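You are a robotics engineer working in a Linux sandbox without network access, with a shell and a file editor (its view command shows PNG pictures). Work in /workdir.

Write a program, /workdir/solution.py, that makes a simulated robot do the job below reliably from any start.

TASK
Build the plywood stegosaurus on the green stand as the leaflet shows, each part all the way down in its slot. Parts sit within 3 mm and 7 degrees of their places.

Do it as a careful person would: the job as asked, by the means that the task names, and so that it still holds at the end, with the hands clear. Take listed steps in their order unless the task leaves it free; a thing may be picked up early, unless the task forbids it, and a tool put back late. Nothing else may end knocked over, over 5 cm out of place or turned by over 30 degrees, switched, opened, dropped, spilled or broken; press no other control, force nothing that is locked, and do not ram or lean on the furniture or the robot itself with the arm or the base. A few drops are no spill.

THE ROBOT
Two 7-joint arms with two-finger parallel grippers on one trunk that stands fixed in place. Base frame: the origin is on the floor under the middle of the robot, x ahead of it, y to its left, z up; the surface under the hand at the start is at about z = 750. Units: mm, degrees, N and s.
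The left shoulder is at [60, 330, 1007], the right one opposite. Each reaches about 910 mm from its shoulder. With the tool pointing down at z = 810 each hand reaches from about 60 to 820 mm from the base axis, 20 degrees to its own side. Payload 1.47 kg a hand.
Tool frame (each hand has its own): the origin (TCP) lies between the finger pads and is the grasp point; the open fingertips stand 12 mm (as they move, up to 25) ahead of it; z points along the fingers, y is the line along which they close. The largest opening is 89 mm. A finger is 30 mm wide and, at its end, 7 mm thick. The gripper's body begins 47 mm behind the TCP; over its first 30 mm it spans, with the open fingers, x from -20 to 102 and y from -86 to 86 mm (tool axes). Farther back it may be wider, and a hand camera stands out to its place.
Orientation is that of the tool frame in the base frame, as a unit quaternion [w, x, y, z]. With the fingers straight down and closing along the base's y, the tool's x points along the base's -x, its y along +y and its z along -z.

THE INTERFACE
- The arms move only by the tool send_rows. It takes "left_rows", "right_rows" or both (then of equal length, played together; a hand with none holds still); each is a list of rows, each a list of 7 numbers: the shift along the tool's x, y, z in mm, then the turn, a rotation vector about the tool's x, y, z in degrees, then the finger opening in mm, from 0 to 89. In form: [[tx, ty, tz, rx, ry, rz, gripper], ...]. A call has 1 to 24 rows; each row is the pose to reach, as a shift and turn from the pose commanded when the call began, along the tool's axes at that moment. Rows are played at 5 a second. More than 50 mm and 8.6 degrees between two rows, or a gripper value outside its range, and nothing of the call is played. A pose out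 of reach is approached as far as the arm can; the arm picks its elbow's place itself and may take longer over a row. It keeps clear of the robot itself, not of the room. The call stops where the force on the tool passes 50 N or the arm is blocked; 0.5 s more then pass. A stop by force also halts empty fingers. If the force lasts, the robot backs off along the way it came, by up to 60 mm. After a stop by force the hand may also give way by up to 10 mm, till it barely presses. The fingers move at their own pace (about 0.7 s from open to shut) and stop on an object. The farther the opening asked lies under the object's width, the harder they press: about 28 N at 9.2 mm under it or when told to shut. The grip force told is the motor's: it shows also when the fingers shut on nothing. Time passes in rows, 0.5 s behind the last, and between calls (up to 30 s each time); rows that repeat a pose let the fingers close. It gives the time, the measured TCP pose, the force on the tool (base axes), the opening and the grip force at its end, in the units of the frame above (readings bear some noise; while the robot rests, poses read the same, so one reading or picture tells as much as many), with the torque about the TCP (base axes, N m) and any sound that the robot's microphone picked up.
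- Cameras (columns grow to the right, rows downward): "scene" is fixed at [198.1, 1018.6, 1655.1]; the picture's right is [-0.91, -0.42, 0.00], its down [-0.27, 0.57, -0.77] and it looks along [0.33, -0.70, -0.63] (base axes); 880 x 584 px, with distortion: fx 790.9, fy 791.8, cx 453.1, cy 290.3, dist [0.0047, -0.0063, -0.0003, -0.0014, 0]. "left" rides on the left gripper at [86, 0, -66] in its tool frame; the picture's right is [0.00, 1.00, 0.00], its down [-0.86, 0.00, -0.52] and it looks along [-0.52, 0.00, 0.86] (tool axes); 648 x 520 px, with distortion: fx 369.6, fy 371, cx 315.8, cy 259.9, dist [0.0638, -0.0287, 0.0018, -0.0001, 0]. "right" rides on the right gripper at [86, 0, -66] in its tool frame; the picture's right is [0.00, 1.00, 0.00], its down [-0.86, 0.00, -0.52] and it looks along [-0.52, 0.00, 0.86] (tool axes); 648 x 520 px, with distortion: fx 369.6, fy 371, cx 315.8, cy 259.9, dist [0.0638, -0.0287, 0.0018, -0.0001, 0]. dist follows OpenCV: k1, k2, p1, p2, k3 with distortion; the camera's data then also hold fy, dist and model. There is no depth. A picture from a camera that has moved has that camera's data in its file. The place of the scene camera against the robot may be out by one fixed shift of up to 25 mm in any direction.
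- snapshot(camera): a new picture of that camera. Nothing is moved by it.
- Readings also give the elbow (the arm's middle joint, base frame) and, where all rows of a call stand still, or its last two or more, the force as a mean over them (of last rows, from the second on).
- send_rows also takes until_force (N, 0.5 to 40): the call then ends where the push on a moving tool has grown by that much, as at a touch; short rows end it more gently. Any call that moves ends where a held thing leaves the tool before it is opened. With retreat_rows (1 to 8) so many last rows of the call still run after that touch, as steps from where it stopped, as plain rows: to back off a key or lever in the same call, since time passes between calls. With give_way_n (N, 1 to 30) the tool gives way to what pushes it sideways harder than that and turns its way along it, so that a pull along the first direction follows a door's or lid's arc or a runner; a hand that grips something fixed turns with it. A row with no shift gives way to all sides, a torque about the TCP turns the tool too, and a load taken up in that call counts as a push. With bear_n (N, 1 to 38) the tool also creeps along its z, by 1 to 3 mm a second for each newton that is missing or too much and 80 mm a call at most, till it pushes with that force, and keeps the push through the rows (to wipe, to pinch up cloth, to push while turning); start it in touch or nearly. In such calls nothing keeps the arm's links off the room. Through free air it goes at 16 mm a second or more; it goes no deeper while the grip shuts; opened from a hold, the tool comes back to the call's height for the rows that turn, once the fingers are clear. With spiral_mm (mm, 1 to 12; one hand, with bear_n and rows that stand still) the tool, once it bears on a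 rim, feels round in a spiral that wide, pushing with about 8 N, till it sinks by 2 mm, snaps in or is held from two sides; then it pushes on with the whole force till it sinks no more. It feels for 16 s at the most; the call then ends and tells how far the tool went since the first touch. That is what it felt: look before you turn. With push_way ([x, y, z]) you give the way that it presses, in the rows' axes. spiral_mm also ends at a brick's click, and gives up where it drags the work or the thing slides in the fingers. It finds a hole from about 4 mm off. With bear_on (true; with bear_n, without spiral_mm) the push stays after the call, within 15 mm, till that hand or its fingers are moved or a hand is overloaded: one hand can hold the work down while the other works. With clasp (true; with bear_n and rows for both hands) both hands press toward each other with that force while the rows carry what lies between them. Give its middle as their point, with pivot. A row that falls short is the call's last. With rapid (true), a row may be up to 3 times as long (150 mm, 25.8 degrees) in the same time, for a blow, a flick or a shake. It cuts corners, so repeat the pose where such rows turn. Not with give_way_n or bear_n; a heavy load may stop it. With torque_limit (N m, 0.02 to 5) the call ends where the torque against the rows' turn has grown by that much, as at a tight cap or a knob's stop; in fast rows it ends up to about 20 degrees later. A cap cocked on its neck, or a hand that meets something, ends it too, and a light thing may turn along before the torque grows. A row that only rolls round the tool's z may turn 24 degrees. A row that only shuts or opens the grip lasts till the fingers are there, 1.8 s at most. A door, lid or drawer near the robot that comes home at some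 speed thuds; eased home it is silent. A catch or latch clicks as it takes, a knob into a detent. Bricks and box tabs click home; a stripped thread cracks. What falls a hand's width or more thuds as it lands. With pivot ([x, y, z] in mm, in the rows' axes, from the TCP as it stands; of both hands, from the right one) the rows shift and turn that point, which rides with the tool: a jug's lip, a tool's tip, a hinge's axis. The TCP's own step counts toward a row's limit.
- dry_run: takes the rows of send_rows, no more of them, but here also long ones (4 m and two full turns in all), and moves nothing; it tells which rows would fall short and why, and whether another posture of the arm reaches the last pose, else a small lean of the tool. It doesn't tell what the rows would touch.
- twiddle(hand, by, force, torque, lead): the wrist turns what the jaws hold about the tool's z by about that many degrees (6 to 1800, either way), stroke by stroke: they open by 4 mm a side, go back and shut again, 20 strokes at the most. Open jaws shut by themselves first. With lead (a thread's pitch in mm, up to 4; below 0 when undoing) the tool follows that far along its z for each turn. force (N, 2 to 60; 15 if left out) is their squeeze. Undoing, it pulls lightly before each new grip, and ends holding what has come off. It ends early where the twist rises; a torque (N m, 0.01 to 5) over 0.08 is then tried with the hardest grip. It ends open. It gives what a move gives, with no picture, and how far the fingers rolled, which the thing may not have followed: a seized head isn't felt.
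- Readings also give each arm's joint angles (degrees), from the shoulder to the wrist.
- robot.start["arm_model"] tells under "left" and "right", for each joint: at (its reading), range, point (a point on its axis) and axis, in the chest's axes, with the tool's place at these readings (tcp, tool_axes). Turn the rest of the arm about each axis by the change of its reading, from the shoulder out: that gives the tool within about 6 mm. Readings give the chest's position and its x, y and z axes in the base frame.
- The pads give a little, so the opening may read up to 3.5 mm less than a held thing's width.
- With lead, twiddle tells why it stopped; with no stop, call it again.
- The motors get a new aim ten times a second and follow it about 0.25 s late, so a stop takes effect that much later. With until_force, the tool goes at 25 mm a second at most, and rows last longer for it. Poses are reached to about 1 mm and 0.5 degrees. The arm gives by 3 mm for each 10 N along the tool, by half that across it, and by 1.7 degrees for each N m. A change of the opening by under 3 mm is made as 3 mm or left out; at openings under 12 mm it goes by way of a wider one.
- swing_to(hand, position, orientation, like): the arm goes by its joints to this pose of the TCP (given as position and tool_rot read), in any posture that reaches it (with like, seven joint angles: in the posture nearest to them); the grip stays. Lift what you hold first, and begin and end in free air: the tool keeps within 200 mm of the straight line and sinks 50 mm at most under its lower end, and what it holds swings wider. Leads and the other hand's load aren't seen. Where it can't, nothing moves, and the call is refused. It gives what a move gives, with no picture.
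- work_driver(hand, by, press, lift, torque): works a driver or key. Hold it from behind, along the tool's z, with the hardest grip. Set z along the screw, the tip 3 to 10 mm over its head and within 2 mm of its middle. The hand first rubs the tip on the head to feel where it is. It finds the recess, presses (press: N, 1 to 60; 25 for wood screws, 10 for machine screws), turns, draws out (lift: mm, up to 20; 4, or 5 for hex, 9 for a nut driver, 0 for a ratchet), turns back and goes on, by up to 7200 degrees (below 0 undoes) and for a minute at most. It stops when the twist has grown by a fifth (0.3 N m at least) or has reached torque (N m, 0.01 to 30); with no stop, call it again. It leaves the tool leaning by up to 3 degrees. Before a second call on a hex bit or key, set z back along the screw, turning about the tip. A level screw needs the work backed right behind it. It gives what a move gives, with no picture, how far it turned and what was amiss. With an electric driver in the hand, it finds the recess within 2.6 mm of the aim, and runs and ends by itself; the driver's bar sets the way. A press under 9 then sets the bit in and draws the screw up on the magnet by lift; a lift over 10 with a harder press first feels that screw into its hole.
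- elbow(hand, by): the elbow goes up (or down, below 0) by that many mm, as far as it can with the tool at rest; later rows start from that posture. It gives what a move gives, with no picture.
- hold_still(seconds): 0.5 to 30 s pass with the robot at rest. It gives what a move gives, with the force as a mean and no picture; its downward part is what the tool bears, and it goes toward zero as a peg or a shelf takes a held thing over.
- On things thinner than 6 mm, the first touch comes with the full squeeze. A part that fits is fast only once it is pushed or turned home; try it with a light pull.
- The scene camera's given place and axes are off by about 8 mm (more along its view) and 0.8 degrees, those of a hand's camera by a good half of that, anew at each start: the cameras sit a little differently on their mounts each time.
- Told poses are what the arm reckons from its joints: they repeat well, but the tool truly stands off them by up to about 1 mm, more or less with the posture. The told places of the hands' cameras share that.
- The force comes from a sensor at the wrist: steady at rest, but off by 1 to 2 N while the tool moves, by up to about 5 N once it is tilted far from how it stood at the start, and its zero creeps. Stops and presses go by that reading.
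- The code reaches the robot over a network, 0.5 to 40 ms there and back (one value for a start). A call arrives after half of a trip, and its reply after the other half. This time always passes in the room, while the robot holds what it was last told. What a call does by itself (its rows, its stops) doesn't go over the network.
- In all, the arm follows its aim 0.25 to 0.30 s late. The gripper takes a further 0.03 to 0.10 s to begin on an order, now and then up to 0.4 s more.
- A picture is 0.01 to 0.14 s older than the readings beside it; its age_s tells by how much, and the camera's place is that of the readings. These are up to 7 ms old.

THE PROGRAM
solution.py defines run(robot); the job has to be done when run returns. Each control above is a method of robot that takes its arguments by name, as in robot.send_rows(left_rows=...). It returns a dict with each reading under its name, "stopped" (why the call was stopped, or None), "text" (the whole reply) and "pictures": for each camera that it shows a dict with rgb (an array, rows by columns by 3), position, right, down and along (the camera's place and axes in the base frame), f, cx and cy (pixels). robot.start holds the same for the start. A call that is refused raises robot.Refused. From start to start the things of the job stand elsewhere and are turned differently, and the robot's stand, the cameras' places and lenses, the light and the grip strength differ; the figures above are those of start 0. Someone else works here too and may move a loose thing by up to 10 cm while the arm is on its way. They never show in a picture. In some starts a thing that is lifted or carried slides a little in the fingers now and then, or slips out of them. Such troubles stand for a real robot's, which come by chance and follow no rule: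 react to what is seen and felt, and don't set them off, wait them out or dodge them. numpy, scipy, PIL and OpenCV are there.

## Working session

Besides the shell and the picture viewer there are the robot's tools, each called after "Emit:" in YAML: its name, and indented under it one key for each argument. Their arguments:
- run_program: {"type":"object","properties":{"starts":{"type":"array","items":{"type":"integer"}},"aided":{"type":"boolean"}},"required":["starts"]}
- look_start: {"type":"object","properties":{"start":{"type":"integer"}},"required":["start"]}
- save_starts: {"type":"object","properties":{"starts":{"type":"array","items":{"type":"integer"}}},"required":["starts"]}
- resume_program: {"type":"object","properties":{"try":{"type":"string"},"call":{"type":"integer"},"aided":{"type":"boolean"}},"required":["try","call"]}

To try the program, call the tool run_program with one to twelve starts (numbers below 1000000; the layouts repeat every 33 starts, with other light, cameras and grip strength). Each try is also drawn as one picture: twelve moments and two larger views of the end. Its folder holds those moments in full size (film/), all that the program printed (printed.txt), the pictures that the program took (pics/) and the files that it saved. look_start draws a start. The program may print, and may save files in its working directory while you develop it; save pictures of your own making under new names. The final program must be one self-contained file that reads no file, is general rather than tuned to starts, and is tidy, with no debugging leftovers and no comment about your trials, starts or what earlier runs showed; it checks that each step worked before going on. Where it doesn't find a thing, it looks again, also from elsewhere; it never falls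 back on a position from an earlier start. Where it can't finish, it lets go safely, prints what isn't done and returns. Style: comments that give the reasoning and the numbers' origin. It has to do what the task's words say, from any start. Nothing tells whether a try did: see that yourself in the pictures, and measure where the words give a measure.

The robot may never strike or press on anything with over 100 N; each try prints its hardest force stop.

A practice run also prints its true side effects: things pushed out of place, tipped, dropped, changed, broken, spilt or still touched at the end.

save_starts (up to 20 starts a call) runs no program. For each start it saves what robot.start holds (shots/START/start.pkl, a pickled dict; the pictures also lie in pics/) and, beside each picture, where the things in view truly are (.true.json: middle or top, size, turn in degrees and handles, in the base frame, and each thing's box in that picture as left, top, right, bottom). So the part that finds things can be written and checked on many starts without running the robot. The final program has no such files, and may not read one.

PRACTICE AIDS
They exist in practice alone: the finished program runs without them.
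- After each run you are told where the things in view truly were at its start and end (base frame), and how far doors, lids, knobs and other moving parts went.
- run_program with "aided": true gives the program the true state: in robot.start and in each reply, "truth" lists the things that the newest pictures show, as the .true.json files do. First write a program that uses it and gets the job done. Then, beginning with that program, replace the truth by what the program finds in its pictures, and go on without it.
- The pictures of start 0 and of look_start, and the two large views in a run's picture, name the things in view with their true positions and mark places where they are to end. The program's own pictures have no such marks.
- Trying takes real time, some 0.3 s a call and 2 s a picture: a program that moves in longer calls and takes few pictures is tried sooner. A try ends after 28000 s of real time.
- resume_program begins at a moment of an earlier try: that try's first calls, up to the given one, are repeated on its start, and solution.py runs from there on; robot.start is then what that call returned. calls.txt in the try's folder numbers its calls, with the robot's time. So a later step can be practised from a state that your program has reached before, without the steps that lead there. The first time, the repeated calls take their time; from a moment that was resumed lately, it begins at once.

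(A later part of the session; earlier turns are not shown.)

```bash
cd /workdir && cat src/70_handling.py src/75_building.py src/80_run.py dev/harness.py dev/e6.py
```

```text
# ----------------------------------------------------------------------------------------------
# Taking a part, handing it over and laying it down
# ----------------------------------------------------------------------------------------------

# How far a part may be off (mm along, degrees about its x, y and z) ...
IN_RACK = (3, 0.3, 0.1, 2, 0.1, 0.5)  # in a groove
IN_HAND = (3, 0.5, 3, 0.4, 3, 0.4)  # between the pads, by its faces
BY_RIM = (3, 2, 3, 5, 5, 5)  # between the pads, by its rim
IN_SLOT = (0.5, 0.5, 0.5, 1, 1, 1)  # in the model, since it was last seen
JUST_SET = (1, 1, 4, 2, 3, 2)  # in the model, when it is first seen there
STAND_OFF = 95.0  # from here on the hands may come closer to each other than on the way


def face_on(arm, pose, aways, elevations, slants):
    """Choices of view onto the face of an upright part, from the arm's own side first."""
    toward = np.sign(carry(inverse(pose), arm.chain.shoulder)[1])
    choices = [(abs(slant) / 20 + 2 * (side < 0) + high + far,
                (away, heading(pose) + 90 * toward * side + slant, elevation, 180))
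               for far, away in enumerate(aways) for high, elevation in enumerate(elevations)
               for side in (1, -1) for size in slants for slant in {size, -size}]
    return [choice for _, choice in sorted(choices)]


def sight(bench, arm, part):
    """Make sure of a part that should stand in a rack or in the model."""
    root = part.lineage()[-1]
    upper = part.dots[part.dots[:, 2] > 0.4 * part.corners[:, 2].max()][::5]
    view = bench.look_at(arm, carry(part.pose, upper), face_on(arm, part.pose, (230, 290), (48, 58, 68), (0, 25, 50)))
    if not bench.check(root, view):
        raise Failed(f"the {root.name} had to be found anew")
    leeway = JUST_SET if root is bench.stand else IN_RACK
    fit = Fit([view], bench.family(root), bench.things, {root: on_table(1, 0.3), part: leeway})
    if fit.matched(part) < 0.4:
        fit.undo()
        bench.lose(part)
        raise Failed(f"the {part.name} isn't where it should be")


def take(bench, part, seat):
    """Pick a part up from wherever it is; the arm that then holds it."""
    arms = bench.nearest_arms(part.middle)
    if part.parent is None:
        search(bench, part)
    else:
        sight(bench, arms[0], part)
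    for planner, arm in itertools.product((direct_grip, first_grip), bench.nearest_arms(part.middle)):
        plan = planner(bench, arm, part, seat)
        if plan:
            pick(bench, arm, part, *plan)
            return arm
    raise Failed(f"there is no way to grip the {part.name}")


def pick(bench, arm, part, grip, lean):
    root, tool = part.lineage()[-1], coming_in(arm, part, grip, lean)
    way, space = way_out(tool), Space(arm, bench.obstacles).opened(WIDE_OPEN)
    rise = rise_over(part, grip)
    while space.to_things(shift(*(way * rise)) @ tool) < 8 and can_lift(arm, tool, rise + 5):
        rise += 5
    above = shift(*(way * rise))

    # A last look from just above: nothing may have been shifted while the hand was on its way.
    bench.go(arm, above @ tool)
    arm.set_fingers(WIDE_OPEN)
    if root is part:
        recheck(bench, part, arm.look())
    elif not bench.check(root, arm.look(), slack=3):
        raise Failed(f"the {root.name} had to be found anew")
    tool, taken = coming_in(arm, part, grip, lean), leaned(arm, part, lean) @ grip.tool

    arm.set_fingers(grip.width + WAY_IN)
    arm.move(shift(*(way * (rise - 8))) @ tool, until_force=8)
    if feel_to(arm, tool, (5, 7)) < 2.5:
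        arm.move(*[taken] * (lean > 0), speed=40)
        arm.set_fingers(0)
    if abs(arm.gap - grip.width) > 3 + 0.15 * grip.width:
        arm.set_fingers(grip.width + WAY_IN)
        arm.move(above @ tool, speed=100)
        raise Failed(f"the fingers missed the {part.name}")

    # The backbone has no play in its holder, which a lean tips up: both are drawn in, by 40 mm at
    # the most, till they stand upright within reach.
    if root is bench.racks["holder"] and lean > 2:
        upright = part.pose @ grip.tool
        inward = unit((upright[:3, 2] - tool[:3, 2]) * (1, 1, 0))
        drawn = next((mm for mm in range(10, 40, 5) if can_lift(arm, shift(*(mm * inward)) @ upright, 40)), 40)
        root.local = shift(*(drawn * inward)) @ root.local
        taken = part.pose @ grip.tool
        arm.move(taken, speed=20)
    bench.lose(part)
    arm.hold(part, grip.tool)
    arm.move(shift(*(15 * (UP if root is part else way_out(taken)))) @ taken, speed=40)


def feel_to(arm, goal, forces):
    """Creep to the goal, trying with each of these forces in turn; how many mm short it stays."""
    for force in forces:
        if arm.move(goal, speed=25, until_force=force):
            break
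    return distance(arm.pose, goal)[0]


def fit_held(arm, views, scene, bodies=(), free=()):
    """Fit the held part in the hand, along with other things; the share of it that matches.

    If it has slid in the fingers, the fit is begun from other places in its own plane too.
    """
    part = arm.held
    leeway = IN_HAND if abs(part.local[1, 1]) > 0.9 else BY_RIM
    part.parent = next((view.tool for view in views if view.mount is arm.mount), arm.tool)
    free = {**dict(free), **{view.tool: VIEW_LEEWAY for view in views}, part: leeway}
    fit = Fit(views, [*bodies, part], scene, free, (10, 6, 3, 2))
    if fit.matched(part) < 0.65:
        best, pad = (fit.matched(part), part.local), shift(*carry(inverse(fit.before[-1]), (0, 0, 15)))
        for x, z, angle in itertools.product((0, 7, -7), (0, -7, -14), (0, 14, -14, 28, -28)):
            part.local = fit.before[-1] @ pad @ shift(x, 0, z) @ turn(y=angle) @ inverse(pad)
            trial = Fit(views, [part], scene, {part: 2 * np.array(leeway)}, (9, 5, 2), spacing=5)
            best = max(best, (trial.matched(part), part.local), key=lambda result: result[0])
        part.local = best[1]
        fit = Fit(views, [*bodies, part], scene, free, (4, 2))
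    share = fit.matched(part)
    part.parent = arm.tool
    return share


def meetings(bench, giver, grip):
    """Poses of the held part in which both hands get at it with ease, pointing down and at each other."""
    part, arms = giver.held, (giver, giver.other)
    first, second = inverse(part.local)[:3, 2], grip.tool[:3, 2]
    across = unit(first - second) * np.sign(giver.chain.shoulder[1])
    down = unit(np.cross(np.cross(across, first + second + 0.05 * grip.tool[:3, 0]), across))
    level = inverse(from_axes(grip.tips[:3, 3], [np.cross(across, down), -across, -down]))
    spaces = [Space(arm, [body for body in bench.obstacles if body is not part]) for arm in arms]
    # Behind the model first, where there is bare table below.
    for x, roll, yaw, pitch in itertools.product((WORK_X + 130, WORK_X + 60), (0, 20, -20), (0, 25, -25), (-20, -50)):
        pose = shift(x, WORK_Y, TABLE + 270) @ turn(z=yaw) @ turn(y=pitch) @ turn(x=roll) @ level
        tools, links = (pose @ inverse(part.local), pose @ grip.tool), []
        for arm, space, tool in zip(arms, spaces, tools):
            postures = [arm.chain.solve(tool @ shift(z=back)) for back in (-STAND_OFF, 15)]
            if (any(joints is None or arm.chain.ease(joints) < 15 for joints in postures)
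                    or np.abs(postures[0] - postures[1]).max() > 60 or space.to_things(tool) < ROOM + 10):
                break
            links.append(link_points(arm.chain, postures[1]))
        if len(links) == 2 and cdist(*links).min() > 2 * LINK_RADIUS + ROOM_BETWEEN_HANDS:
            yield pose


def meet(bench, giver, seat):
    """Bring both hands together for a hand-over; the grip that the other hand is to take."""
    part, taker = giver.held, giver.other
    grips = Takers(bench, taker, part, seat).beside(inverse(part.local), giver.gap)
    plans = ((grip, pose) for grip in itertools.islice(grips, 10)
             for pose in itertools.islice(meetings(bench, giver, grip), 2))
    for grip, pose in itertools.islice(plans, 6):
        giver.reserved = []
        if travel(giver, lambda: [pose @ inverse(part.local)], bench.obstacles):
            giver.reserve()
            if travel(taker, lambda: [part.pose @ grip.tool @ shift(z=-STAND_OFF)], bench.obstacles):
                return grip
    giver.reserved = []
    lay_down(bench, giver)
    raise Failed(f"the {part.name} can't be handed over as it is held")


def hand_over(bench, giver, seat):
    """The other hand takes the part with a grip that suits its seat; that arm."""
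    part, taker = giver.held, giver.other
    bench.go(taker, resting_pose(taker))
    taker.set_fingers(thickness(part) + 2 * WAY_IN)
    giver.move(raised(giver, giver.pose, max(CROSSING - giver.pose[2, 3], 0)))
    fit_held(giver, [giver.look()], bench.things)
    grip = meet(bench, giver, seat)
    for back in (45, 30):
        taker.move(part.pose @ grip.tool @ shift(z=-back), speed=80, until_force=8)
        fit_held(giver, [giver.look(), taker.look()], bench.things)
    taker.set_fingers(grip.width + WAY_IN)
    if feel_to(taker, part.pose @ grip.tool, (5,)) < 2.5:
        taker.set_fingers(0)
    if abs(taker.gap - grip.width) > 3:
        taker.set_fingers(grip.width + WAY_IN)
        taker.move(part.pose @ grip.tool @ shift(z=-STAND_OFF), speed=100)
        raise Failed(f"the {taker.side} hand missed the {part.name}")
    taker.hold(giver.let_go(), grip.tool)
    giver.set_fingers(min(giver.gap + WAY_OUT, WIDE_OPEN))
    giver.move(giver.pose @ shift(z=-15), speed=40)
    giver.move(giver.pose @ shift(z=15 - STAND_OFF))
    giver.reserved = []
    taker.reserve()
    travel(giver, lambda: [resting_pose(giver)], bench.obstacles)
    taker.reserved = []
    return taker


def lay_down(bench, arm):
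    """Put the held part on the bare table, as flat as the grip allows."""
    part, space = arm.held, Space(arm, bench.obstacles)
    slant = 45 if abs(part.local[1, 1]) > 0.9 else 0
    spots = itertools.product(range(360, 700, 40), range(-440, 560, 40))
    for (x, y), yaw in itertools.product(sorted(spots, key=lambda spot: np.hypot(*(arm.pose[:2, 3] - spot))),
                                         (180, 90, -90)):
        tool = turn(z=yaw) @ DOWN @ turn(x=slant)
        tool = shift(x, y, TABLE + 1 - carry(tool, space.corners)[:, 2].min()) @ tool
        above = shift(z=25) @ tool
        if (space.hand_distance(tool, space.dots) > 45 and can_lower(arm, tool)
                and travel(arm, lambda: [above], bench.obstacles)):
            feel_to(arm, tool, (4,))
            arm.let_go()
            arm.set_fingers(min(arm.gap + 2 * WAY_IN, WIDE_OPEN))
            arm.move(arm.pose @ shift(z=-40), shift(z=40) @ arm.pose @ shift(z=-40), speed=80)
            return
    raise Failed(f"there is no room to lay the {part.name} down")


# ----------------------------------------------------------------------------------------------
# Setting a part in. The hand's own camera sees it edge on, the other hand's sees its face.
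# ----------------------------------------------------------------------------------------------

# How far above its seat a part first meets its slot. Ribs and rings reach it with their cheeks.
ENGAGED = {"hind leg": 11, "foreleg": 11, "backbone": 29, "skull": 16}


def seat_error(part, seat):
    """How far a part is from its seat, in mm and degrees."""
    return distance(ways_round(part, part.local, seat)[0], part.local)


def release_height(bench, arm, seat):
    """How near to this seat the part can be brought as it is held, or None if not near enough.

    The slots are half a millimetre wider than the plywood, so a part sinks the rest by itself.
    """
    part = arm.held
    tool, space = seat @ inverse(part.local), seat_space(bench, arm, part, seat)
    if abs(part.local[1, 1]) < 0.9 or not can_lower(arm, tool):
        return None
    return next((height for height in (0.3, 1.5, 3, 5) if space.to_things(shift(z=height) @ tool, 5) > 0.8), None)


def turn_to_suit(bench, arm, seat):
    """Whether the held part can be set in; one that fits either way round is counted as it suits."""
    part = arm.held
    choices = [(release_height(bench, arm, put), put) for put in ways_round(part, part.pose, seat)]
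    choices = [choice for choice in choices if choice[0] is not None]
    if choices:
        part.local = part.local @ inverse(min(choices, key=lambda choice: choice[0])[1]) @ seat
    return bool(choices)


def watch(bench, arm, seat):
    """The other hand's view of the held part's face, as it will hang over its seat."""
    part = arm.held
    lower = part.dots[np.abs(part.dots[:, 0]) < 25] if part.name == "backbone" else part.dots
    lower = lower[lower[:, 2] < np.median(lower[:, 2])][::3]
    aways = (330, 380) if part.name == "backbone" else (260, 300, 350)
    view = bench.look_at(arm.other, carry(seat @ shift(z=30), lower),
                         face_on(arm.other, seat, aways, (30, 40, 50), (20, 40, 60)))
    if view is None:
        raise Failed(f"the {arm.other.side} hand gets no view of the {part.name}'s slot")
    return view


def loose_joints(bench, part, support):
    """The frames of the model that may have given a little, each with its leeway."""
    bodies = bench.family(bench.stand)[1:] if part.name == "backbone" else support.lineage()[:-1]
    return {bench.stand: on_table(2, 0.5), **{body: IN_SLOT for body in bodies}}


def set_in(bench, arm, support, seat):
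    """Bring the held part over its seat, line it up by sight, lower it and let go."""
    part, model = arm.held, bench.family(bench.stand)
    engaged, error = ENGAGED.get(part.name, 27), np.eye(4)
    top = max(carry(body.pose, body.corners)[:, 2].max() for body in model)
    clear = max(top + 15 - (support.pose @ seat)[2, 3], engaged + 15)

    def over(height):
        return error @ support.pose @ seat @ shift(z=height) @ inverse(part.local)

    def measure(*views):
        if not bench.check(bench.stand, views[0], slack=4):
            raise Failed("the stand had to be found anew")
        if fit_held(arm, views, bench.things, model, loose_joints(bench, part, support)) < 0.35:
            raise Failed(f"the {part.name} doesn't show in the hand")
        if release_height(bench, arm, support.pose @ seat) is None:
            raise Failed(f"the {part.name} has slid too far in the fingers")
        return views[-1].told @ inverse(views[-1].tool.local)

    bench.go(arm, over(clear))
    arm.reserve(over(0), over(clear / 2), over(clear + 60))
    measure(watch(bench, arm, support.pose @ seat))
    arm.move(over(clear))
    for _ in range(4):
        arm.move(over(engaged + 4), speed=100)
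        error = measure(arm.other.look(), arm.look())
        if distance(arm.pose, over(engaged + 4))[0] < 2.5:
            arm.move(over(engaged + 3), speed=40)
            if lower(arm, over, release_height(bench, arm, support.pose @ seat), engaged):
                break
    else:
        arm.move(over(clear), speed=100)
        raise Failed(f"the {part.name} doesn't go into its slot")

    # It is let go only once it is seen to be in the model.
    error = measure(arm.other.look(), arm.look())
    if distance(inverse(error) @ part.pose, support.pose @ seat)[0] > 7:
        arm.move(shift(z=clear) @ arm.pose, speed=60)
        raise Failed(f"the {part.name} has missed its slot")
    arm.let_go().put(support.pose @ seat, support)
    arm.set_fingers(thickness(part) + WAY_OUT)
    arm.move(shift(z=45) @ arm.pose, speed=80)
    views = [arm.other.look(), arm.look()]
    free = {**loose_joints(bench, part, support), **{view.tool: VIEW_LEEWAY for view in views}, part: JUST_SET}
    if Fit(views, model + [part], bench.things, free, (10, 6, 3, 2)).matched(part) < 0.35:
        bench.lose(part)
        raise Failed(f"the {part.name} isn't in its slot")


def lower(arm, over, height, engaged):
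    """Lower the part to that height over its seat; False if it is stopped at the slot's mouth.

    The force reading is off by 1 to 2 N in motion, so a light stop is tried again a little harder.
    """
    for force in (5, 7, 12):
        arm.move(over(height), speed=20, until_force=force)
        left = arm.pose[2, 3] - over(height)[2, 3]
        if left < 1.2 or (left > engaged - 6 and force > 5):
            break
    return left < 3


# ----------------------------------------------------------------------------------------------
# The job
# ----------------------------------------------------------------------------------------------

ATTEMPTS = 8


def prepare(bench):
    views = bench.survey([bench.stand, *bench.racks.values()])
    bench.calibrate(views)
    bench.leaflet = locate_leaflet(bench.racks["holder"], views, bench.things)
    skull = bench.parts[-1]
    skull.local = bench.racks["plate rack"].pose @ shift(0, -80, 8)
    search(bench, skull)
    bring_stand(bench)
    bench.calibrate(bench.calibration_views())


def is_home(part, support, seat):
    """Within 3 mm and 7 degrees is asked; the rest is a margin for the measurement."""
    apart, askew = seat_error(part, seat)
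    return part.parent is support and apart < 2.2 and askew < 5


def fit_part(bench, part, support, seat):
    """One step of the leaflet. Whatever goes wrong, the part is looked for and tried again."""
    for _ in range(ATTEMPTS):
        try:
            arm = bench.holder(part) or take(bench, part, support.pose @ seat)
            if not turn_to_suit(bench, arm, support.pose @ seat):
                arm = hand_over(bench, arm, support.pose @ seat)
            if turn_to_suit(bench, arm, support.pose @ seat):
                set_in(bench, arm, support, seat)
            if is_home(part, support, seat):
                return
        except Failed as trouble:
            print(f"{trouble}; trying again")
        finally:
            for arm in bench.arms.values():
                arm.reserved = []
    raise Failed(f"the {part.name} is not in its place")


import pickle, time, traceback
np.set_printoptions(precision=2,suppress=True,linewidth=200)
class Recorder:
    def __init__(s,robot):
        s.r=robot; s.start=robot.start; s.Refused=robot.Refused; s.log=[]; s.truth=None; s.t=0
    def __getattr__(s,name):
        def call(**kw):
            try: out=getattr(s.r,name)(**kw)
            except s.Refused as e:
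                s.log.append((name,kw,str(e))); raise
            slim=dict(out)
            if 'truth' in out: s.truth=out['truth']
            s.t=out.get('t',s.t)
            if out.get('pictures'): slim['pictures']={k:dict(v,rgb=None) for k,v in out['pictures'].items()}
            s.log.append((name,kw,slim)); return out
        return call
REC=None
LOG=None
def say(*a): print(f'[{len(REC.log)} {REC.t:.0f}s]',*a,file=LOG,flush=True)
def P(T): return np.r_[T[:3,3],to_step(turn(z=-heading(T))@T)[3:5],heading(T)]
def run(robot):
    global REC,LOG
    if type(robot).__name__!='Replay': LOG=open('log.txt','w')
    REC=Recorder(robot); t0=time.time(); c0=time.process_time()
    try: main(REC)
    except Exception as e: traceback.print_exc(file=LOG); print('ERROR',repr(e))
    finally:
        print('real %.0f cpu %.0f'%(time.time()-t0,time.process_time()-c0))
        if type(robot).__name__!='Replay': pickle.dump((dict(robot.start,pictures={k:dict(v,rgb=None) for k,v in robot.start.get('pictures',{}).items()}),REC.log),open('rec.pkl','wb'))


# ---- dev experiment: the whole job with logging
_F=Fit.__init__
LOUD=False
def _f(s,views,bodies,scene,free,*a,**k):
    _F(s,views,bodies,scene,free,*a,**k)
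    import sys
    who=sys._getframe(1).f_code.co_name
    if who in('_fi','_f2'): who=sys._getframe(2).f_code.co_name
    if LOUD and s.frames and s.frames[-1].slabs and s.frames[-1] in bodies:
        fr,old=s.frames[-1],s.before[-1]
        if who=='check' and s.matched(tolerance=1.8)>0.7 and np.abs(to_step(inverse(old)@fr.local)).max()<1.5: return
        say('    fit',who,len(views),fr.name,to_step(inverse(old)@fr.local) if who!='seek' else P(fr.pose),'m %.2f n%d'%(s.matched(fr),s.count(fr)[1]))
Fit.__init__=_f
def logged(name,show=lambda *a:''):
    f=globals()[name]
    def g(*a,**k):
        c=time.process_time()
        try: out=f(*a,**k)
        except Failed as e: say(' ',name,'FAILED',e); raise
        say(' ',name,show(out,*a),'cpu %.1f'%(time.process_time()-c)); return out
    globals()[name]=g
G=lambda o: o and f'{o[0].tips[:3,3]} z{o[0].tips[:3,2]} x{o[0].tips[:3,0]} w{o[0].width:.0f} lean {o[1]}'
logged('search',lambda o,b,p: f'{p.name} {P(p.pose)} n {p.pose[:3,1]} mid {p.middle}')
logged('direct_grip',lambda o,b,a,*r: f'{a.side} {G(o)}'); logged('first_grip',lambda o,b,a,*r: f'{a.side} {G(o)}')
logged('pick',lambda o,b,a,*r: f'gap {a.gap}'); logged('hand_over',lambda o,*r: f'{o.side} {o.gap}'); logged('lay_down'); logged('set_in'); logged('sight')
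logged('lower',lambda o,a,over,h,e: f'{o} h {h} {to_step(inverse(over(0)@a.held.local)@a.held.pose)} F {a.force} {a.stopped}')
_ft=feel_to
def feel_to(a,g,f):
    o=_ft(a,g,f)
    if o>1.2: say('  feel_to short',o,a.force)
    return o
def before_step(b,k,part): pass
def main(robot):
    global LOUD,B
    B=b=Bench(robot); LOUD=True
    prepare(b); built=[]
    for k,(kind,on,seat) in enumerate(leaflet_steps()):
        sup=b.stand if on is None else built[on]
        part=[p for p in b.parts if p.name==kind and p not in built][0]
        say('STEP',k,kind); before_step(b,k,part)
        try: fit_part(b,part,sup,seat)
        except Failed as e:
            say('GAVE UP',e); print(e)
            if k<4 or b.holder(part): raise
        built.append(part)
        say('DONE',kind,to_step(inverse(seat)@part.local),P(part.pose))
    for arm in b.arms.values(): b.go(arm,resting_pose(arm))
    for arm in b.arms.values():
        for bearing in (180,0):
            b.look_at(arm,b.stand.pose[:3,3]+np.array([[0,0,90.]]),[(a,bearing+o,e,180) for a in(300,350) for e in (35,45,55) for o in (0,30,-30,60,-60)])
        b.go(arm,resting_pose(arm))
```

```bash
cd /workdir && cat dev/kin.py dev/kin1.py dev/rp.py dev/lib.py dev/mont.py && export OMP_NUM_THREADS=1 && (timeout 280 python3 -u dev/kin1.py 2 > /tmp/k2.txt 2>&1 & timeout 280 python3 -u dev/kin1.py 6 > /tmp/k6.txt 2>&1; wait; tail -25 /tmp/k2.txt /tmp/k6.txt); dev/build.sh dev/harness.py dev/e6.py
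```

```text
"""planning-only simulation: perfect arms, perfect vision"""
exec(open('/workdir/dev/lib.py').read())
lay=pickle.load(open('/workdir/dev/layouts.pkl','rb'))
class Kin:
    class Refused(Exception): pass
    def __init__(s,n):
        s.start=pickle.load(open(f'/workdir/shots/{n}/start.pkl','rb')); st=s.start
        chest=from_axes(st['chest position'],st['chest axes'])
        s.ch={h:Chain(st['arm_model'][h],chest) for h in('left','right')}
        s.j={h:np.array(st[h+'_joint angles']) for h in s.ch}; s.gap={h:88.7 for h in s.ch}; s.calls=0; s.pics=0; s.t=0; s.thick=lambda h:4.9
    def reply(s):
        o={'stopped':None}; s.calls+=1
        for h in s.ch:
            T=s.ch[h].forward(s.j[h])[0]; x,y,z,w=Rotation.from_matrix(T[:3,:3]).as_quat()
            o.update({h+'_position':T[:3,3].tolist(),h+'_tool_rot':[w,x,y,z],h+'_joint angles':s.j[h].tolist(),h+'_finger_gap':s.gap[h],h+'_contact_force':[0,0,0]})
        return o
    def send_rows(s,left_rows=None,right_rows=None,**k):
        global JOINT_MARGIN,STRETCH
        h,rows=('left',left_rows) if left_rows else ('right',right_rows); T=s.ch[h].forward(s.j[h])[0]
        keep=JOINT_MARGIN,STRETCH; JOINT_MARGIN,STRETCH=0,648
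        for r in rows:
            j=s.ch[h].solve(T@from_step(r),s.j[h])
            if j is None: print('   SHORT',h,(T@from_step(r))[:3,3],s.j[h]); break
            s.j[h]=j
        JOINT_MARGIN,STRETCH=keep
        s.gap[h]=rows[-1][6] if rows[-1][6]>0 else s.thick(h); s.t+=len(rows)/5+.7
        return s.reply()
    def swing_to(s,hand,position,orientation,like):
        s.t+=np.abs(s.j[hand]-like).max()/45+1; s.j[hand]=np.array(like); return s.reply()
    def hold_still(s,seconds): s.t+=seconds+.5; return s.reply()
    def snapshot(s,camera): s.pics+=1; return {'pictures':{camera:None}}
class View:
    def __init__(s,p,told,mount): s.told,s.tool,s.mount=told,Body('tool',local=told),mount
class Fit:
    def __init__(s,views,*a,**k): s.ok=all(v is not None for v in views) and len(views)>0; s.frames=[]
    def matched(s,*a,**k): return 0.9*s.ok
    def count(s,*a,**k): return 90*s.ok,100*s.ok
    def doubt(s,f): return np.full(6,.2)
    def undo(s): pass
def colour_maps(v): return None
def truth(n):
    L=dict(lay[n])
    if np.abs(L['holder'][:2,3]).max()==0: L['holder']=shift(max(700,L['stand'][0,3]+175),80,750)@turn(z=-90)
    return L
def locate(body,*a):
    if not body.local[:3,3].any(): body.local=TRUTH[body.name]
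    return True

def locate_leaflet(holder,views,things): return Body('leaflet',leaflet_slabs(20),local=holder.pose@shift(0,55))
exec(open('/workdir/dev/kin.py').read())
import traceback
def recheck(*a): pass
def search(bench,part):
    if part not in bench.found: bench.found.append(part)
def one(n,steps=20):
    global TRUTH,out,built,b,r
    TRUTH=truth(n); r=Kin(n); b=Bench(r); out=[]; t0=time.time(); built=[]
    r.thick=lambda h: WIDTH[h]
    b.parts[-1].local=TRUTH['plate rack']@shift(-10,-80,8)
    try:
        prepare(b); b.found.append(b.parts[-1])
        for kind,on,seat in leaflet_steps()[:steps]:
            sup=b.stand if on is None else built[on]
            part=[p for p in b.parts if p.name==kind and p not in built][0]
            fit_part(b,part,sup,seat); built.append(part)
    except Failed as e: out.append(f'FAILED {len(built)} {e} '+' '.join(f'{f.name}:{f.lineno}' for f in traceback.extract_tb(e.__traceback__)[1:]))
    print(n,out,r.calls,r.pics,'%.0fs sim, %.0fs cpu'%(r.t,time.time()-t0),flush=True)
WIDTH={}; VERB=os.environ.get('V')
_pick=pick
def pick(bench,arm,part,grip,lean):
    WIDTH[arm.side]=grip.width; WIDTH[arm.other.side]=thickness(part)
    if VERB: print('  pick',part.name,arm.side,grip.tips[:3,3],grip.tips[:3,2],grip.tips[:3,0],'w %.0f'%grip.width,'lean',lean,'t %.0f'%r.t)
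    if lean>2: out.append(f'{part.name} lean {lean}')
    _pick(bench,arm,part,grip,lean)
_ho=hand_over
def hand_over(bench,giver,seat):
    out.append('HO '+giver.held.name); return _ho(bench,giver,seat)
if __name__=='__main__':
    for n in map(int,sys.argv[1:]): one(n)
"""exec this, then G=replay(run, extra files): runs src+harness+extras on the record"""
exec(open('/workdir/dev/lib.py').read())
exec(open('/workdir/dev/replay.py').read())
exec(compile(open('/workdir/dev/harness.py').read(),'harness','exec'),globals())
def replay(n,*extras):
    for e in extras: exec(compile(open('/workdir/dev/'+e).read(),e,'exec'),globals())
    try: run(Replay(n))
    except End as e: print(e)
BENCH=[]
_init=Bench.__init__
def _i(s,r): _init(s,r); BENCH.append(s)
Bench.__init__=_i
FITS=[]
_Fi=Fit.__init__
def _fi(s,views,bodies,scene,free,*a,**k):
    _Fi(s,views,bodies,scene,free,*a,**k)
    n=len(REC.log)
    if n in SHOW:
        for e in s.edges:
            part=s.frames[-1]; px=e.view.project(carry(part.pose,part.corners)) if part.slabs else np.array([[0,0],[648,520]])
            c=(px.min(0)+px.max(0))/2; h=max(np.ptp(px,axis=0).max()/2+25,60); c=np.clip(c,min(h,260),[648-min(h,324),520-min(h,260)])
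            FITS.append(overlay(e,scale=300/h,crop=(max(c[0]-h,0),c[0]+h,max(c[1]-h,0),c[1]+h)))
            cv2.putText(FITS[-1],f'{n} {part.name}',(5,20),0,.6,(0,255,255),2)
        sheet(FITS,min(len(FITS),COLS))
        if n>=max(SHOW) and STOP: raise End('shown')
Fit.__init__=_fi
SHOW=[]; COLS=2; STOP=True
import glob, json, sys, os, time, pickle
for _f in sorted(glob.glob("/workdir/src/[0-9]*.py")) if not os.environ.get("SRC") else [os.environ["SRC"]]:
    exec(compile(open(_f).read().split("import pickle, time, traceback")[0],_f,'exec'),globals())
np.set_printoptions(precision=2,suppress=True,linewidth=170)
NOMINAL=from_axes([86.4,0,-65.6],[[0,1,0],[-0.856,0,-0.517],[-0.517,0,0.856]])
def loadpic(path):
    d=json.load(open(path[:-4]+'.json')); d['rgb']=cv2.imread(path)[:,:,::-1].copy(); return d
def picpath(run,n): return sorted(glob.glob(f'/workdir/runs/{run:03d}_*/pics/{n:03d}_[lr]*.png'))[0]
def start_mount(s,h):
    st=pickle.load(open(f'/workdir/shots/{s}/start.pkl','rb')); m=st['arm_model'][h]; p=st['pictures'][h]
    tool=from_axes(st['chest position'],st['chest axes'])@from_axes(m['tcp'],m['tool_axes'])
    return inverse(tool)@from_axes(p['position'],[p[k] for k in ('right','down','along')])
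def overlay(edges,scale=2,crop=None,flip=True,fingers=False):
    v=edges.view; im=cv2.resize(v.rgb[:,:,::-1],None,fx=scale,fy=scale,interpolation=cv2.INTER_CUBIC)
    px=v.pixels(edges.seen()); ms=edges.misses() if edges.found is not None else np.zeros(len(px))
    st=edges.strength if edges.strength is not None else np.ones(len(px))
    for p,m,s in zip(px,ms,st):
        col=(0,0,255) if s==0 else (0,255,0) if abs(m)<0.6 else (0,255,255) if abs(m)<1.2 else (255,0,255)
        cv2.circle(im,tuple(np.rint(((p+0.5)*scale-0.5)*8).astype(int).tolist()),8,col,-1,cv2.LINE_AA,3)
    if fingers:
        v.enter()
        for sl in v.eye.fingers.slabs:
            q=v.project(carry(v.eye.fingers.pose,sl.corners())); n=len(q)//2
            for part in (q[:n],q[n:]): cv2.polylines(im,[np.rint((part+0.5)*scale).astype(np.int32)],True,(255,255,0),1)
    if crop: im=im[int(crop[2]*scale):int(crop[3]*scale),int(crop[0]*scale):int(crop[1]*scale)]
    return im[::-1,::-1].copy() if flip else im
def sheet(ims,cols,out='a'):
    h=max(i.shape[0] for i in ims); w=max(i.shape[1] for i in ims)
    ims=[cv2.copyMakeBorder(i,0,h-i.shape[0],0,w-i.shape[1],0) for i in ims]
    while len(ims)%cols: ims.append(ims[0]*0)
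    cv2.imwrite(f'/workdir/pics/{out}.png',np.vstack([np.hstack(ims[i:i+cols]) for i in range(0,len(ims),cols)]))
import sys,cv2,numpy as np,glob
def mont(files,cols=3,scale=1.0,flip=True,out='/workdir/pics/a.png'):
    ims=[]
    for f in files:
        im=cv2.imread(f)
        if flip and 'scene' not in f: im=im[::-1,::-1].copy()
        if im.shape[1]!=648: im=cv2.resize(im,(648,520))
        im=cv2.resize(im,None,fx=scale,fy=scale,interpolation=cv2.INTER_CUBIC if scale>1 else cv2.INTER_AREA)
        cv2.putText(im,f.split('/')[-1][:-4],(5,im.shape[0]-8),0,0.6,(0,255,255),2)
        ims.append(im)
    while len(ims)%cols: ims.append(ims[0]*0)
    cv2.imwrite(out,np.vstack([np.hstack(ims[i:i+cols]) for i in range(0,len(ims),cols)]))
if __name__=='__main__':
    run=sys.argv[1]; cols=int(sys.argv[2]); sc=float(sys.argv[3]); out=sys.argv[4]
    fs=[]
    for n in sys.argv[5:]: fs+=sorted(glob.glob(f'/workdir/runs/{run}*/pics/{int(n):03d}_*.png'))
    mont(fs,cols,sc,out='/workdir/pics/'+out+'.png')
2252 solution.pytail: option used in invalid context -- 2
```

```bash
cd /workdir && cat /tmp/k2.txt /tmp/k6.txt
```

```text
2 [] 699 196 1031s sim, 15s cpu
6 ['backbone lean 8'] 677 194 1016s sim, 16s cpu
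```

Emit:
run_program:
  starts: [2,7,0,1,6,3]

```text
start 2: the program ran to its end; ended at 88 s after 67 calls; force stops 0; side effects: none; picture: runs/019_start2/film.png
truly, at the start (base frame, mm): model stand middle [485.0, 121.0, 760.0], turned 32.0 degrees; hind leg frame middle [675.0, 578.0, 815.0], turned -4.0 degrees; foreleg frame middle [669.0, 498.0, 808.0], turned -4.0 degrees; short rib middle [482.0, 472.0, 787.0], turned -4.0 degrees; small back plate middle [522.0, -150.0, 779.0], turned -68.0 degrees; small back plate middle [598.0, -206.0, 779.0], turned -68.0 degrees; plain rib middle [583.0, 585.0, 790.0], turned -4.0 degrees; long rib middle [672.0, 538.0, 796.0], turned -4.0 degrees; large back plate middle [551.0, -225.0, 784.0], turned -68.0 degrees; large back plate middle [615.0, -113.0, 784.0], turned -68.0 degrees; plain rib middle [666.0, 458.0, 790.0], turned -4.0 degrees; short rib middle [580.0, 545.0, 787.0], turned -4.0 degrees; small back plate middle [568.0, -132.0, 779.0], turned -68.0 degrees; small back plate middle [644.0, -188.0, 779.0], turned -68.0 degrees; wide bone ring middle [485.0, 512.0, 777.0], turned -4.0 degrees; wide bone ring middle [574.0, 465.0, 777.0], turned -4.0 degrees
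truly, at the end (base frame, mm): model stand middle [485.0, 121.0, 760.0], turned 32.0 degrees; hind leg frame middle [675.0, 578.0, 815.0], turned -4.0 degrees; foreleg frame middle [669.0, 498.0, 808.0], turned -4.0 degrees; short rib middle [482.0, 472.0, 787.0], turned -4.0 degrees; small back plate middle [522.0, -150.0, 779.0], turned -68.0 degrees; small back plate middle [598.0, -206.0, 779.0], turned -68.0 degrees; plain rib middle [583.0, 585.0, 790.0], turned -4.0 degrees; long rib middle [672.0, 538.0, 796.0], turned -4.0 degrees; large back plate middle [551.0, -225.0, 784.0], turned -68.0 degrees; large back plate middle [615.0, -113.0, 784.0], turned -68.0 degrees; plain rib middle [666.0, 458.0, 790.0], turned -4.0 degrees; short rib middle [580.0, 545.0, 787.0], turned -4.0 degrees; small back plate middle [568.0, -132.0, 779.0], turned -68.0 degrees; small back plate middle [644.0, -188.0, 779.0], turned -68.0 degrees; wide bone ring middle [485.0, 512.0, 777.0], turned -4.0 degrees; wide bone ring middle [574.0, 465.0, 777.0], turned -4.0 degrees
ERROR Failed("the skull can't be found")
real 82 cpu 19

start 7: the program ran to its end; ended at 2423 s after 1812 calls; force stops 0; side effects: none; picture: runs/019_start7/film.png
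truly, at the start (base frame, mm): model stand middle [501.0, 81.0, 760.0], turned -60.0 degrees; hind leg frame middle [698.0, 488.0, 815.0], turned 5.0 degrees; foreleg frame middle [704.0, 409.0, 808.0], turned 5.0 degrees; short rib middle [524.0, 354.0, 787.0], turned 5.0 degrees; small back plate middle [572.0, -203.0, 779.0], turned -80.0 degrees; small back plate middle [635.0, -273.0, 779.0], turned -80.0 degrees; plain rib middle [606.0, 481.0, 790.0], turned 5.0 degrees; long rib middle [701.0, 449.0, 796.0], turned 5.0 degrees; large back plate middle [586.0, -282.0, 784.0], turned -80.0 degrees; large back plate middle [671.0, -186.0, 784.0], turned -80.0 degrees; plain rib middle [708.0, 369.0, 790.0], turned 5.0 degrees; short rib middle [609.0, 441.0, 787.0], turned 5.0 degrees; small back plate middle [622.0, -194.0, 779.0], turned -80.0 degrees; small back plate middle [685.0, -264.0, 779.0], turned -80.0 degrees; wide bone ring middle [521.0, 394.0, 777.0], turned 5.0 degrees; wide bone ring middle [616.0, 361.0, 777.0], turned 5.0 degrees
truly, at the end (base frame, mm): model stand middle [415.0, 61.0, 760.0], turned -91.0 degrees; hind leg frame middle [417.0, 145.0, 817.0], turned -1.0 degrees; foreleg frame middle [414.0, -23.0, 810.0], turned -1.0 degrees; short rib middle [414.0, 5.0, 851.0], turned 0.0 degrees; small back plate middle [402.0, 118.0, 886.0], turned -93.0 degrees; small back plate middle [430.0, 116.0, 886.0], turned -91.0 degrees; plain rib middle [416.0, 89.0, 856.0], turned -1.0 degrees; long rib middle [415.0, 61.0, 853.0], turned -1.0 degrees; large back plate middle [401.0, 61.0, 894.0], turned -91.0 degrees; large back plate middle [429.0, 60.0, 894.0], turned 89.0 degrees; plain rib middle [415.0, 33.0, 853.0], turned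 -1.0 degrees; short rib middle [416.0, 117.0, 859.0], turned -4.0 degrees; small back plate middle [400.0, 5.0, 878.0], turned -91.0 degrees; small back plate middle [428.0, 4.0, 878.0], turned -90.0 degrees; wide bone ring middle [719.0, 207.0, 769.0], turned -25.0 degrees; wide bone ring middle [414.0, -54.0, 829.0], turned -1.0 degrees
the foreleg slipped out of the fingers; trying again
the plain rib doesn't show in the hand; trying again
the plain rib doesn't show in the hand; trying again
the plain rib can't be handed over as it is held; trying again
the short rib doesn't show in the hand; trying again
the wide ring isn't where it should be; trying again
the wide ring slipped out of the fingers; trying again
the wide ring can't be found; trying again
the wide ring can't be found; trying again
the wide ring can't be found; trying again
the wide ring can't be found; trying again
the wide ring can't be found; trying again
the wide ring can't be found; trying again
the wide ring can't be found; trying again
the wide ring is not in its place
the large plate slipped out of the fingers; trying again
the large plate can't be found; trying again
the large plate doesn't go into its slot; trying again
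real 2387 cpu 418

start 0: the program ran to its end; ended at 85 s after 65 calls; force stops 0; side effects: none; picture: runs/019_start0/film.png
truly, at the start (base frame, mm): model stand middle [561.0, 109.0, 760.0], turned -54.0 degrees; hind leg frame middle [769.0, 478.0, 815.0], turned -3.0 degrees; foreleg frame middle [765.0, 398.0, 808.0], turned -3.0 degrees; short rib middle [579.0, 368.0, 787.0], turned -3.0 degrees; small back plate middle [588.0, -224.0, 779.0], turned -98.0 degrees; small back plate middle [627.0, -310.0, 779.0], turned -98.0 degrees; plain rib middle [678.0, 483.0, 790.0], turned -3.0 degrees; long rib middle [767.0, 438.0, 796.0], turned -3.0 degrees; large back plate middle [577.0, -304.0, 784.0], turned -98.0 degrees; large back plate middle [687.0, -238.0, 784.0], turned -98.0 degrees; plain rib middle [762.0, 358.0, 790.0], turned -3.0 degrees; short rib middle [675.0, 443.0, 787.0], turned -3.0 degrees; small back plate middle [638.0, -231.0, 779.0], turned -98.0 degrees; small back plate middle [676.0, -317.0, 779.0], turned -98.0 degrees; wide bone ring middle [581.0, 408.0, 777.0], turned -3.0 degrees; wide bone ring middle [671.0, 363.0, 777.0], turned -3.0 degrees
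truly, at the end (base frame, mm): model stand middle [561.0, 109.0, 760.0], turned -54.0 degrees; hind leg frame middle [769.0, 478.0, 815.0], turned -3.0 degrees; foreleg frame middle [765.0, 398.0, 808.0], turned -3.0 degrees; short rib middle [579.0, 368.0, 787.0], turned -3.0 degrees; small back plate middle [588.0, -224.0, 779.0], turned -98.0 degrees; small back plate middle [627.0, -310.0, 779.0], turned -98.0 degrees; plain rib middle [678.0, 483.0, 790.0], turned -3.0 degrees; long rib middle [767.0, 438.0, 796.0], turned -3.0 degrees; large back plate middle [577.0, -304.0, 784.0], turned -98.0 degrees; large back plate middle [687.0, -238.0, 784.0], turned -98.0 degrees; plain rib middle [762.0, 358.0, 790.0], turned -3.0 degrees; short rib middle [675.0, 443.0, 787.0], turned -3.0 degrees; small back plate middle [638.0, -231.0, 779.0], turned -98.0 degrees; small back plate middle [676.0, -317.0, 779.0], turned -98.0 degrees; wide bone ring middle [581.0, 408.0, 777.0], turned -3.0 degrees; wide bone ring middle [671.0, 363.0, 777.0], turned -3.0 degrees
ERROR Failed("the skull can't be found")
real 71 cpu 16

start 1: the program ran to its end; ended at 2030 s after 1480 calls; force stops 0; side effects: none; picture: runs/019_start1/film.png
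truly, at the start (base frame, mm): model stand middle [502.0, 49.0, 760.0], turned 53.0 degrees; hind leg frame middle [740.0, 457.0, 815.0], turned -11.0 degrees; foreleg frame middle [725.0, 379.0, 808.0], turned -11.0 degrees; short rib middle [537.0, 374.0, 787.0], turned -11.0 degrees; small back plate middle [528.0, -250.0, 779.0], turned -87.0 degrees; small back plate middle [583.0, -327.0, 779.0], turned -87.0 degrees; plain rib middle [649.0, 474.0, 790.0], turned -11.0 degrees; long rib middle [732.0, 418.0, 796.0], turned -11.0 degrees; large back plate middle [533.0, -330.0, 784.0], turned -87.0 degrees; large back plate middle [628.0, -245.0, 784.0], turned -87.0 degrees; plain rib middle [717.0, 339.0, 790.0], turned -11.0 degrees; short rib middle [642.0, 435.0, 787.0], turned -11.0 degrees; small back plate middle [578.0, -247.0, 779.0], turned -87.0 degrees; small back plate middle [633.0, -325.0, 779.0], turned -87.0 degrees; wide bone ring middle [544.0, 413.0, 777.0], turned -11.0 degrees; wide bone ring middle [627.0, 356.0, 777.0], turned -11.0 degrees
truly, at the end (base frame, mm): model stand middle [436.0, 26.0, 760.0], turned -86.0 degrees; hind leg frame middle [430.0, 110.0, 817.0], turned 4.0 degrees; foreleg frame middle [442.0, -58.0, 810.0], turned 4.0 degrees; short rib middle [440.0, -30.0, 851.0], turned 4.0 degrees; small back plate middle [418.0, 81.0, 886.0], turned -86.0 degrees; small back plate middle [446.0, 83.0, 886.0], turned -87.0 degrees; plain rib middle [434.0, 54.0, 856.0], turned 4.0 degrees; long rib middle [436.0, 26.0, 853.0], turned 4.0 degrees; large back plate middle [422.0, 25.0, 894.0], turned -86.0 degrees; large back plate middle [450.0, 27.0, 894.0], turned -86.0 degrees; plain rib middle [438.0, -2.0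, 853.0], turned 4.0 degrees; short rib middle [432.0, 82.0, 859.0], turned 3.0 degrees; small back plate middle [426.0, -31.0, 878.0], turned -85.0 degrees; small back plate middle [454.0, -29.0, 878.0], turned -86.0 degrees; wide bone ring middle [428.0, 141.0, 849.0], turned 4.0 degrees; wide bone ring middle [444.0, -88.0, 829.0], turned 4.0 degrees
the wide ring isn't where it should be; trying again
the wide ring is no longer where it was; trying again
the stand had to be found anew; trying again
the stand had to be found anew; trying again
the skull can't be found; trying again
the skull can't be found; trying again
the skull can't be found; trying again
the skull can't be found; trying again
the skull can't be found; trying again
the skull can't be found; trying again
the skull can't be found; trying again
the skull can't be found; trying again
the skull is not in its place
real 1972 cpu 307

start 6: the program ran to its end; ended at 751 s after 538 calls; force stops 0; side effects: dino rib5 is still touched; picture: runs/019_start6/film.png
truly, at the start (base frame, mm): model stand middle [537.0, 118.0, 760.0], turned -39.0 degrees; hind leg frame middle [759.0, 467.0, 815.0], turned -7.0 degrees; foreleg frame middle [749.0, 387.0, 808.0], turned -7.0 degrees; short rib middle [561.0, 370.0, 787.0], turned -7.0 degrees; small back plate middle [597.0, -224.0, 779.0], turned -88.0 degrees; small back plate middle [649.0, -303.0, 779.0], turned -88.0 degrees; plain rib middle [667.0, 478.0, 790.0], turned -7.0 degrees; long rib middle [754.0, 427.0, 796.0], turned -7.0 degrees; large back plate middle [599.0, -304.0, 784.0], turned -88.0 degrees; large back plate middle [697.0, -221.0, 784.0], turned -88.0 degrees; plain rib middle [744.0, 347.0,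 790.0], turned -7.0 degrees; short rib middle [662.0, 438.0, 787.0], turned -7.0 degrees; small back plate middle [647.0, -223.0, 779.0], turned -88.0 degrees; small back plate middle [699.0, -301.0, 779.0], turned -88.0 degrees; wide bone ring middle [566.0, 410.0, 777.0], turned -7.0 degrees; wide bone ring middle [652.0, 359.0, 777.0], turned -7.0 degrees
truly, at the end (base frame, mm): model stand middle [422.0, 34.0, 760.0], turned -86.0 degrees; hind leg frame middle [415.0, 118.0, 817.0], turned 4.0 degrees; plain rib middle [420.0, 62.0, 856.0], turned 4.0 degrees; long rib middle [422.0, 34.0, 853.0], turned 5.0 degrees; plain rib middle [424.0, 6.0, 853.0], turned 5.0 degrees; short rib middle [568.0, 380.0, 1059.0], turned 0.0 degrees; wide bone ring middle [566.0, 410.0, 777.0], turned -7.0 degrees; wide bone ring middle [652.0, 359.0, 777.0], turned -7.0 degrees; narrow bone ring middle [571.0, 450.0, 773.0], turned -7.0 degrees; tail spike fork middle [576.0, 489.0, 782.0], turned -7.0 degrees; tail spike fork middle [657.0, 398.0, 782.0], turned -7.0 degrees; backbone middle [419.0, 63.0, 850.0], turned -85.0 degrees; bone rack middle [660.0, 418.0, 758.0], turned -97.0 degrees; plate rack middle [628.0, -263.0, 758.0], turned -88.0 degrees
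the stand had to be found anew; trying again
the stand had to be found anew; trying again
the stand had to be found anew; trying again
the stand had to be found anew; trying again
the stand had to be found anew; trying again
the stand had to be found anew; trying again
the stand had to be found anew; trying again
the stand had to be found anew; trying again
the short rib is not in its place
ERROR Failed('the short rib is not in its place')
real 840 cpu 110

start 3: the program ran to its end; ended at 138 s after 98 calls; force stops 0; side effects: none; picture: runs/019_start3/film.png
truly, at the start (base frame, mm): model stand middle [550.0, 85.0, 760.0], turned 14.0 degrees; hind leg frame middle [716.0, 489.0, 815.0], turned 3.0 degrees; foreleg frame middle [720.0, 409.0, 808.0], turned 3.0 degrees; short rib middle [538.0, 361.0, 787.0], turned 3.0 degrees; small back plate middle [646.0, -223.0, 779.0], turned -91.0 degrees; small back plate middle [694.0, -304.0, 779.0], turned -91.0 degrees; plain rib middle [624.0, 485.0, 790.0], turned 3.0 degrees; long rib middle [718.0, 449.0, 796.0], turned 3.0 degrees; large back plate middle [644.0, -303.0, 784.0], turned -91.0 degrees; large back plate middle [746.0, -225.0, 784.0], turned -91.0 degrees; plain rib middle [722.0, 369.0, 790.0], turned 3.0 degrees; short rib middle [626.0, 445.0, 787.0], turned 3.0 degrees; small back plate middle [696.0, -224.0, 779.0], turned -91.0 degrees; small back plate middle [744.0, -305.0, 779.0], turned -91.0 degrees; wide bone ring middle [536.0, 401.0, 777.0], turned 3.0 degrees; wide bone ring middle [630.0, 365.0, 777.0], turned 3.0 degrees
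truly, at the end (base frame, mm): model stand middle [550.0, 85.0, 760.0], turned 14.0 degrees; hind leg frame middle [716.0, 489.0, 815.0], turned 3.0 degrees; foreleg frame middle [720.0, 409.0, 808.0], turned 3.0 degrees; short rib middle [538.0, 361.0, 787.0], turned 3.0 degrees; small back plate middle [646.0, -223.0, 779.0], turned -91.0 degrees; small back plate middle [694.0, -304.0, 779.0], turned -91.0 degrees; plain rib middle [624.0, 485.0, 790.0], turned 3.0 degrees; long rib middle [718.0, 449.0, 796.0], turned 3.0 degrees; large back plate middle [644.0, -303.0, 784.0], turned -91.0 degrees; large back plate middle [746.0, -225.0, 784.0], turned -91.0 degrees; plain rib middle [722.0, 369.0, 790.0], turned 3.0 degrees; short rib middle [626.0, 445.0, 787.0], turned 3.0 degrees; small back plate middle [696.0, -224.0, 779.0], turned -91.0 degrees; small back plate middle [744.0, -305.0, 779.0], turned -91.0 degrees; wide bone ring middle [536.0, 401.0, 777.0], turned 3.0 degrees; wide bone ring middle [630.0, 365.0, 777.0], turned 3.0 degrees
ERROR Failed("the skull can't be found")
real 116 cpu 29
```

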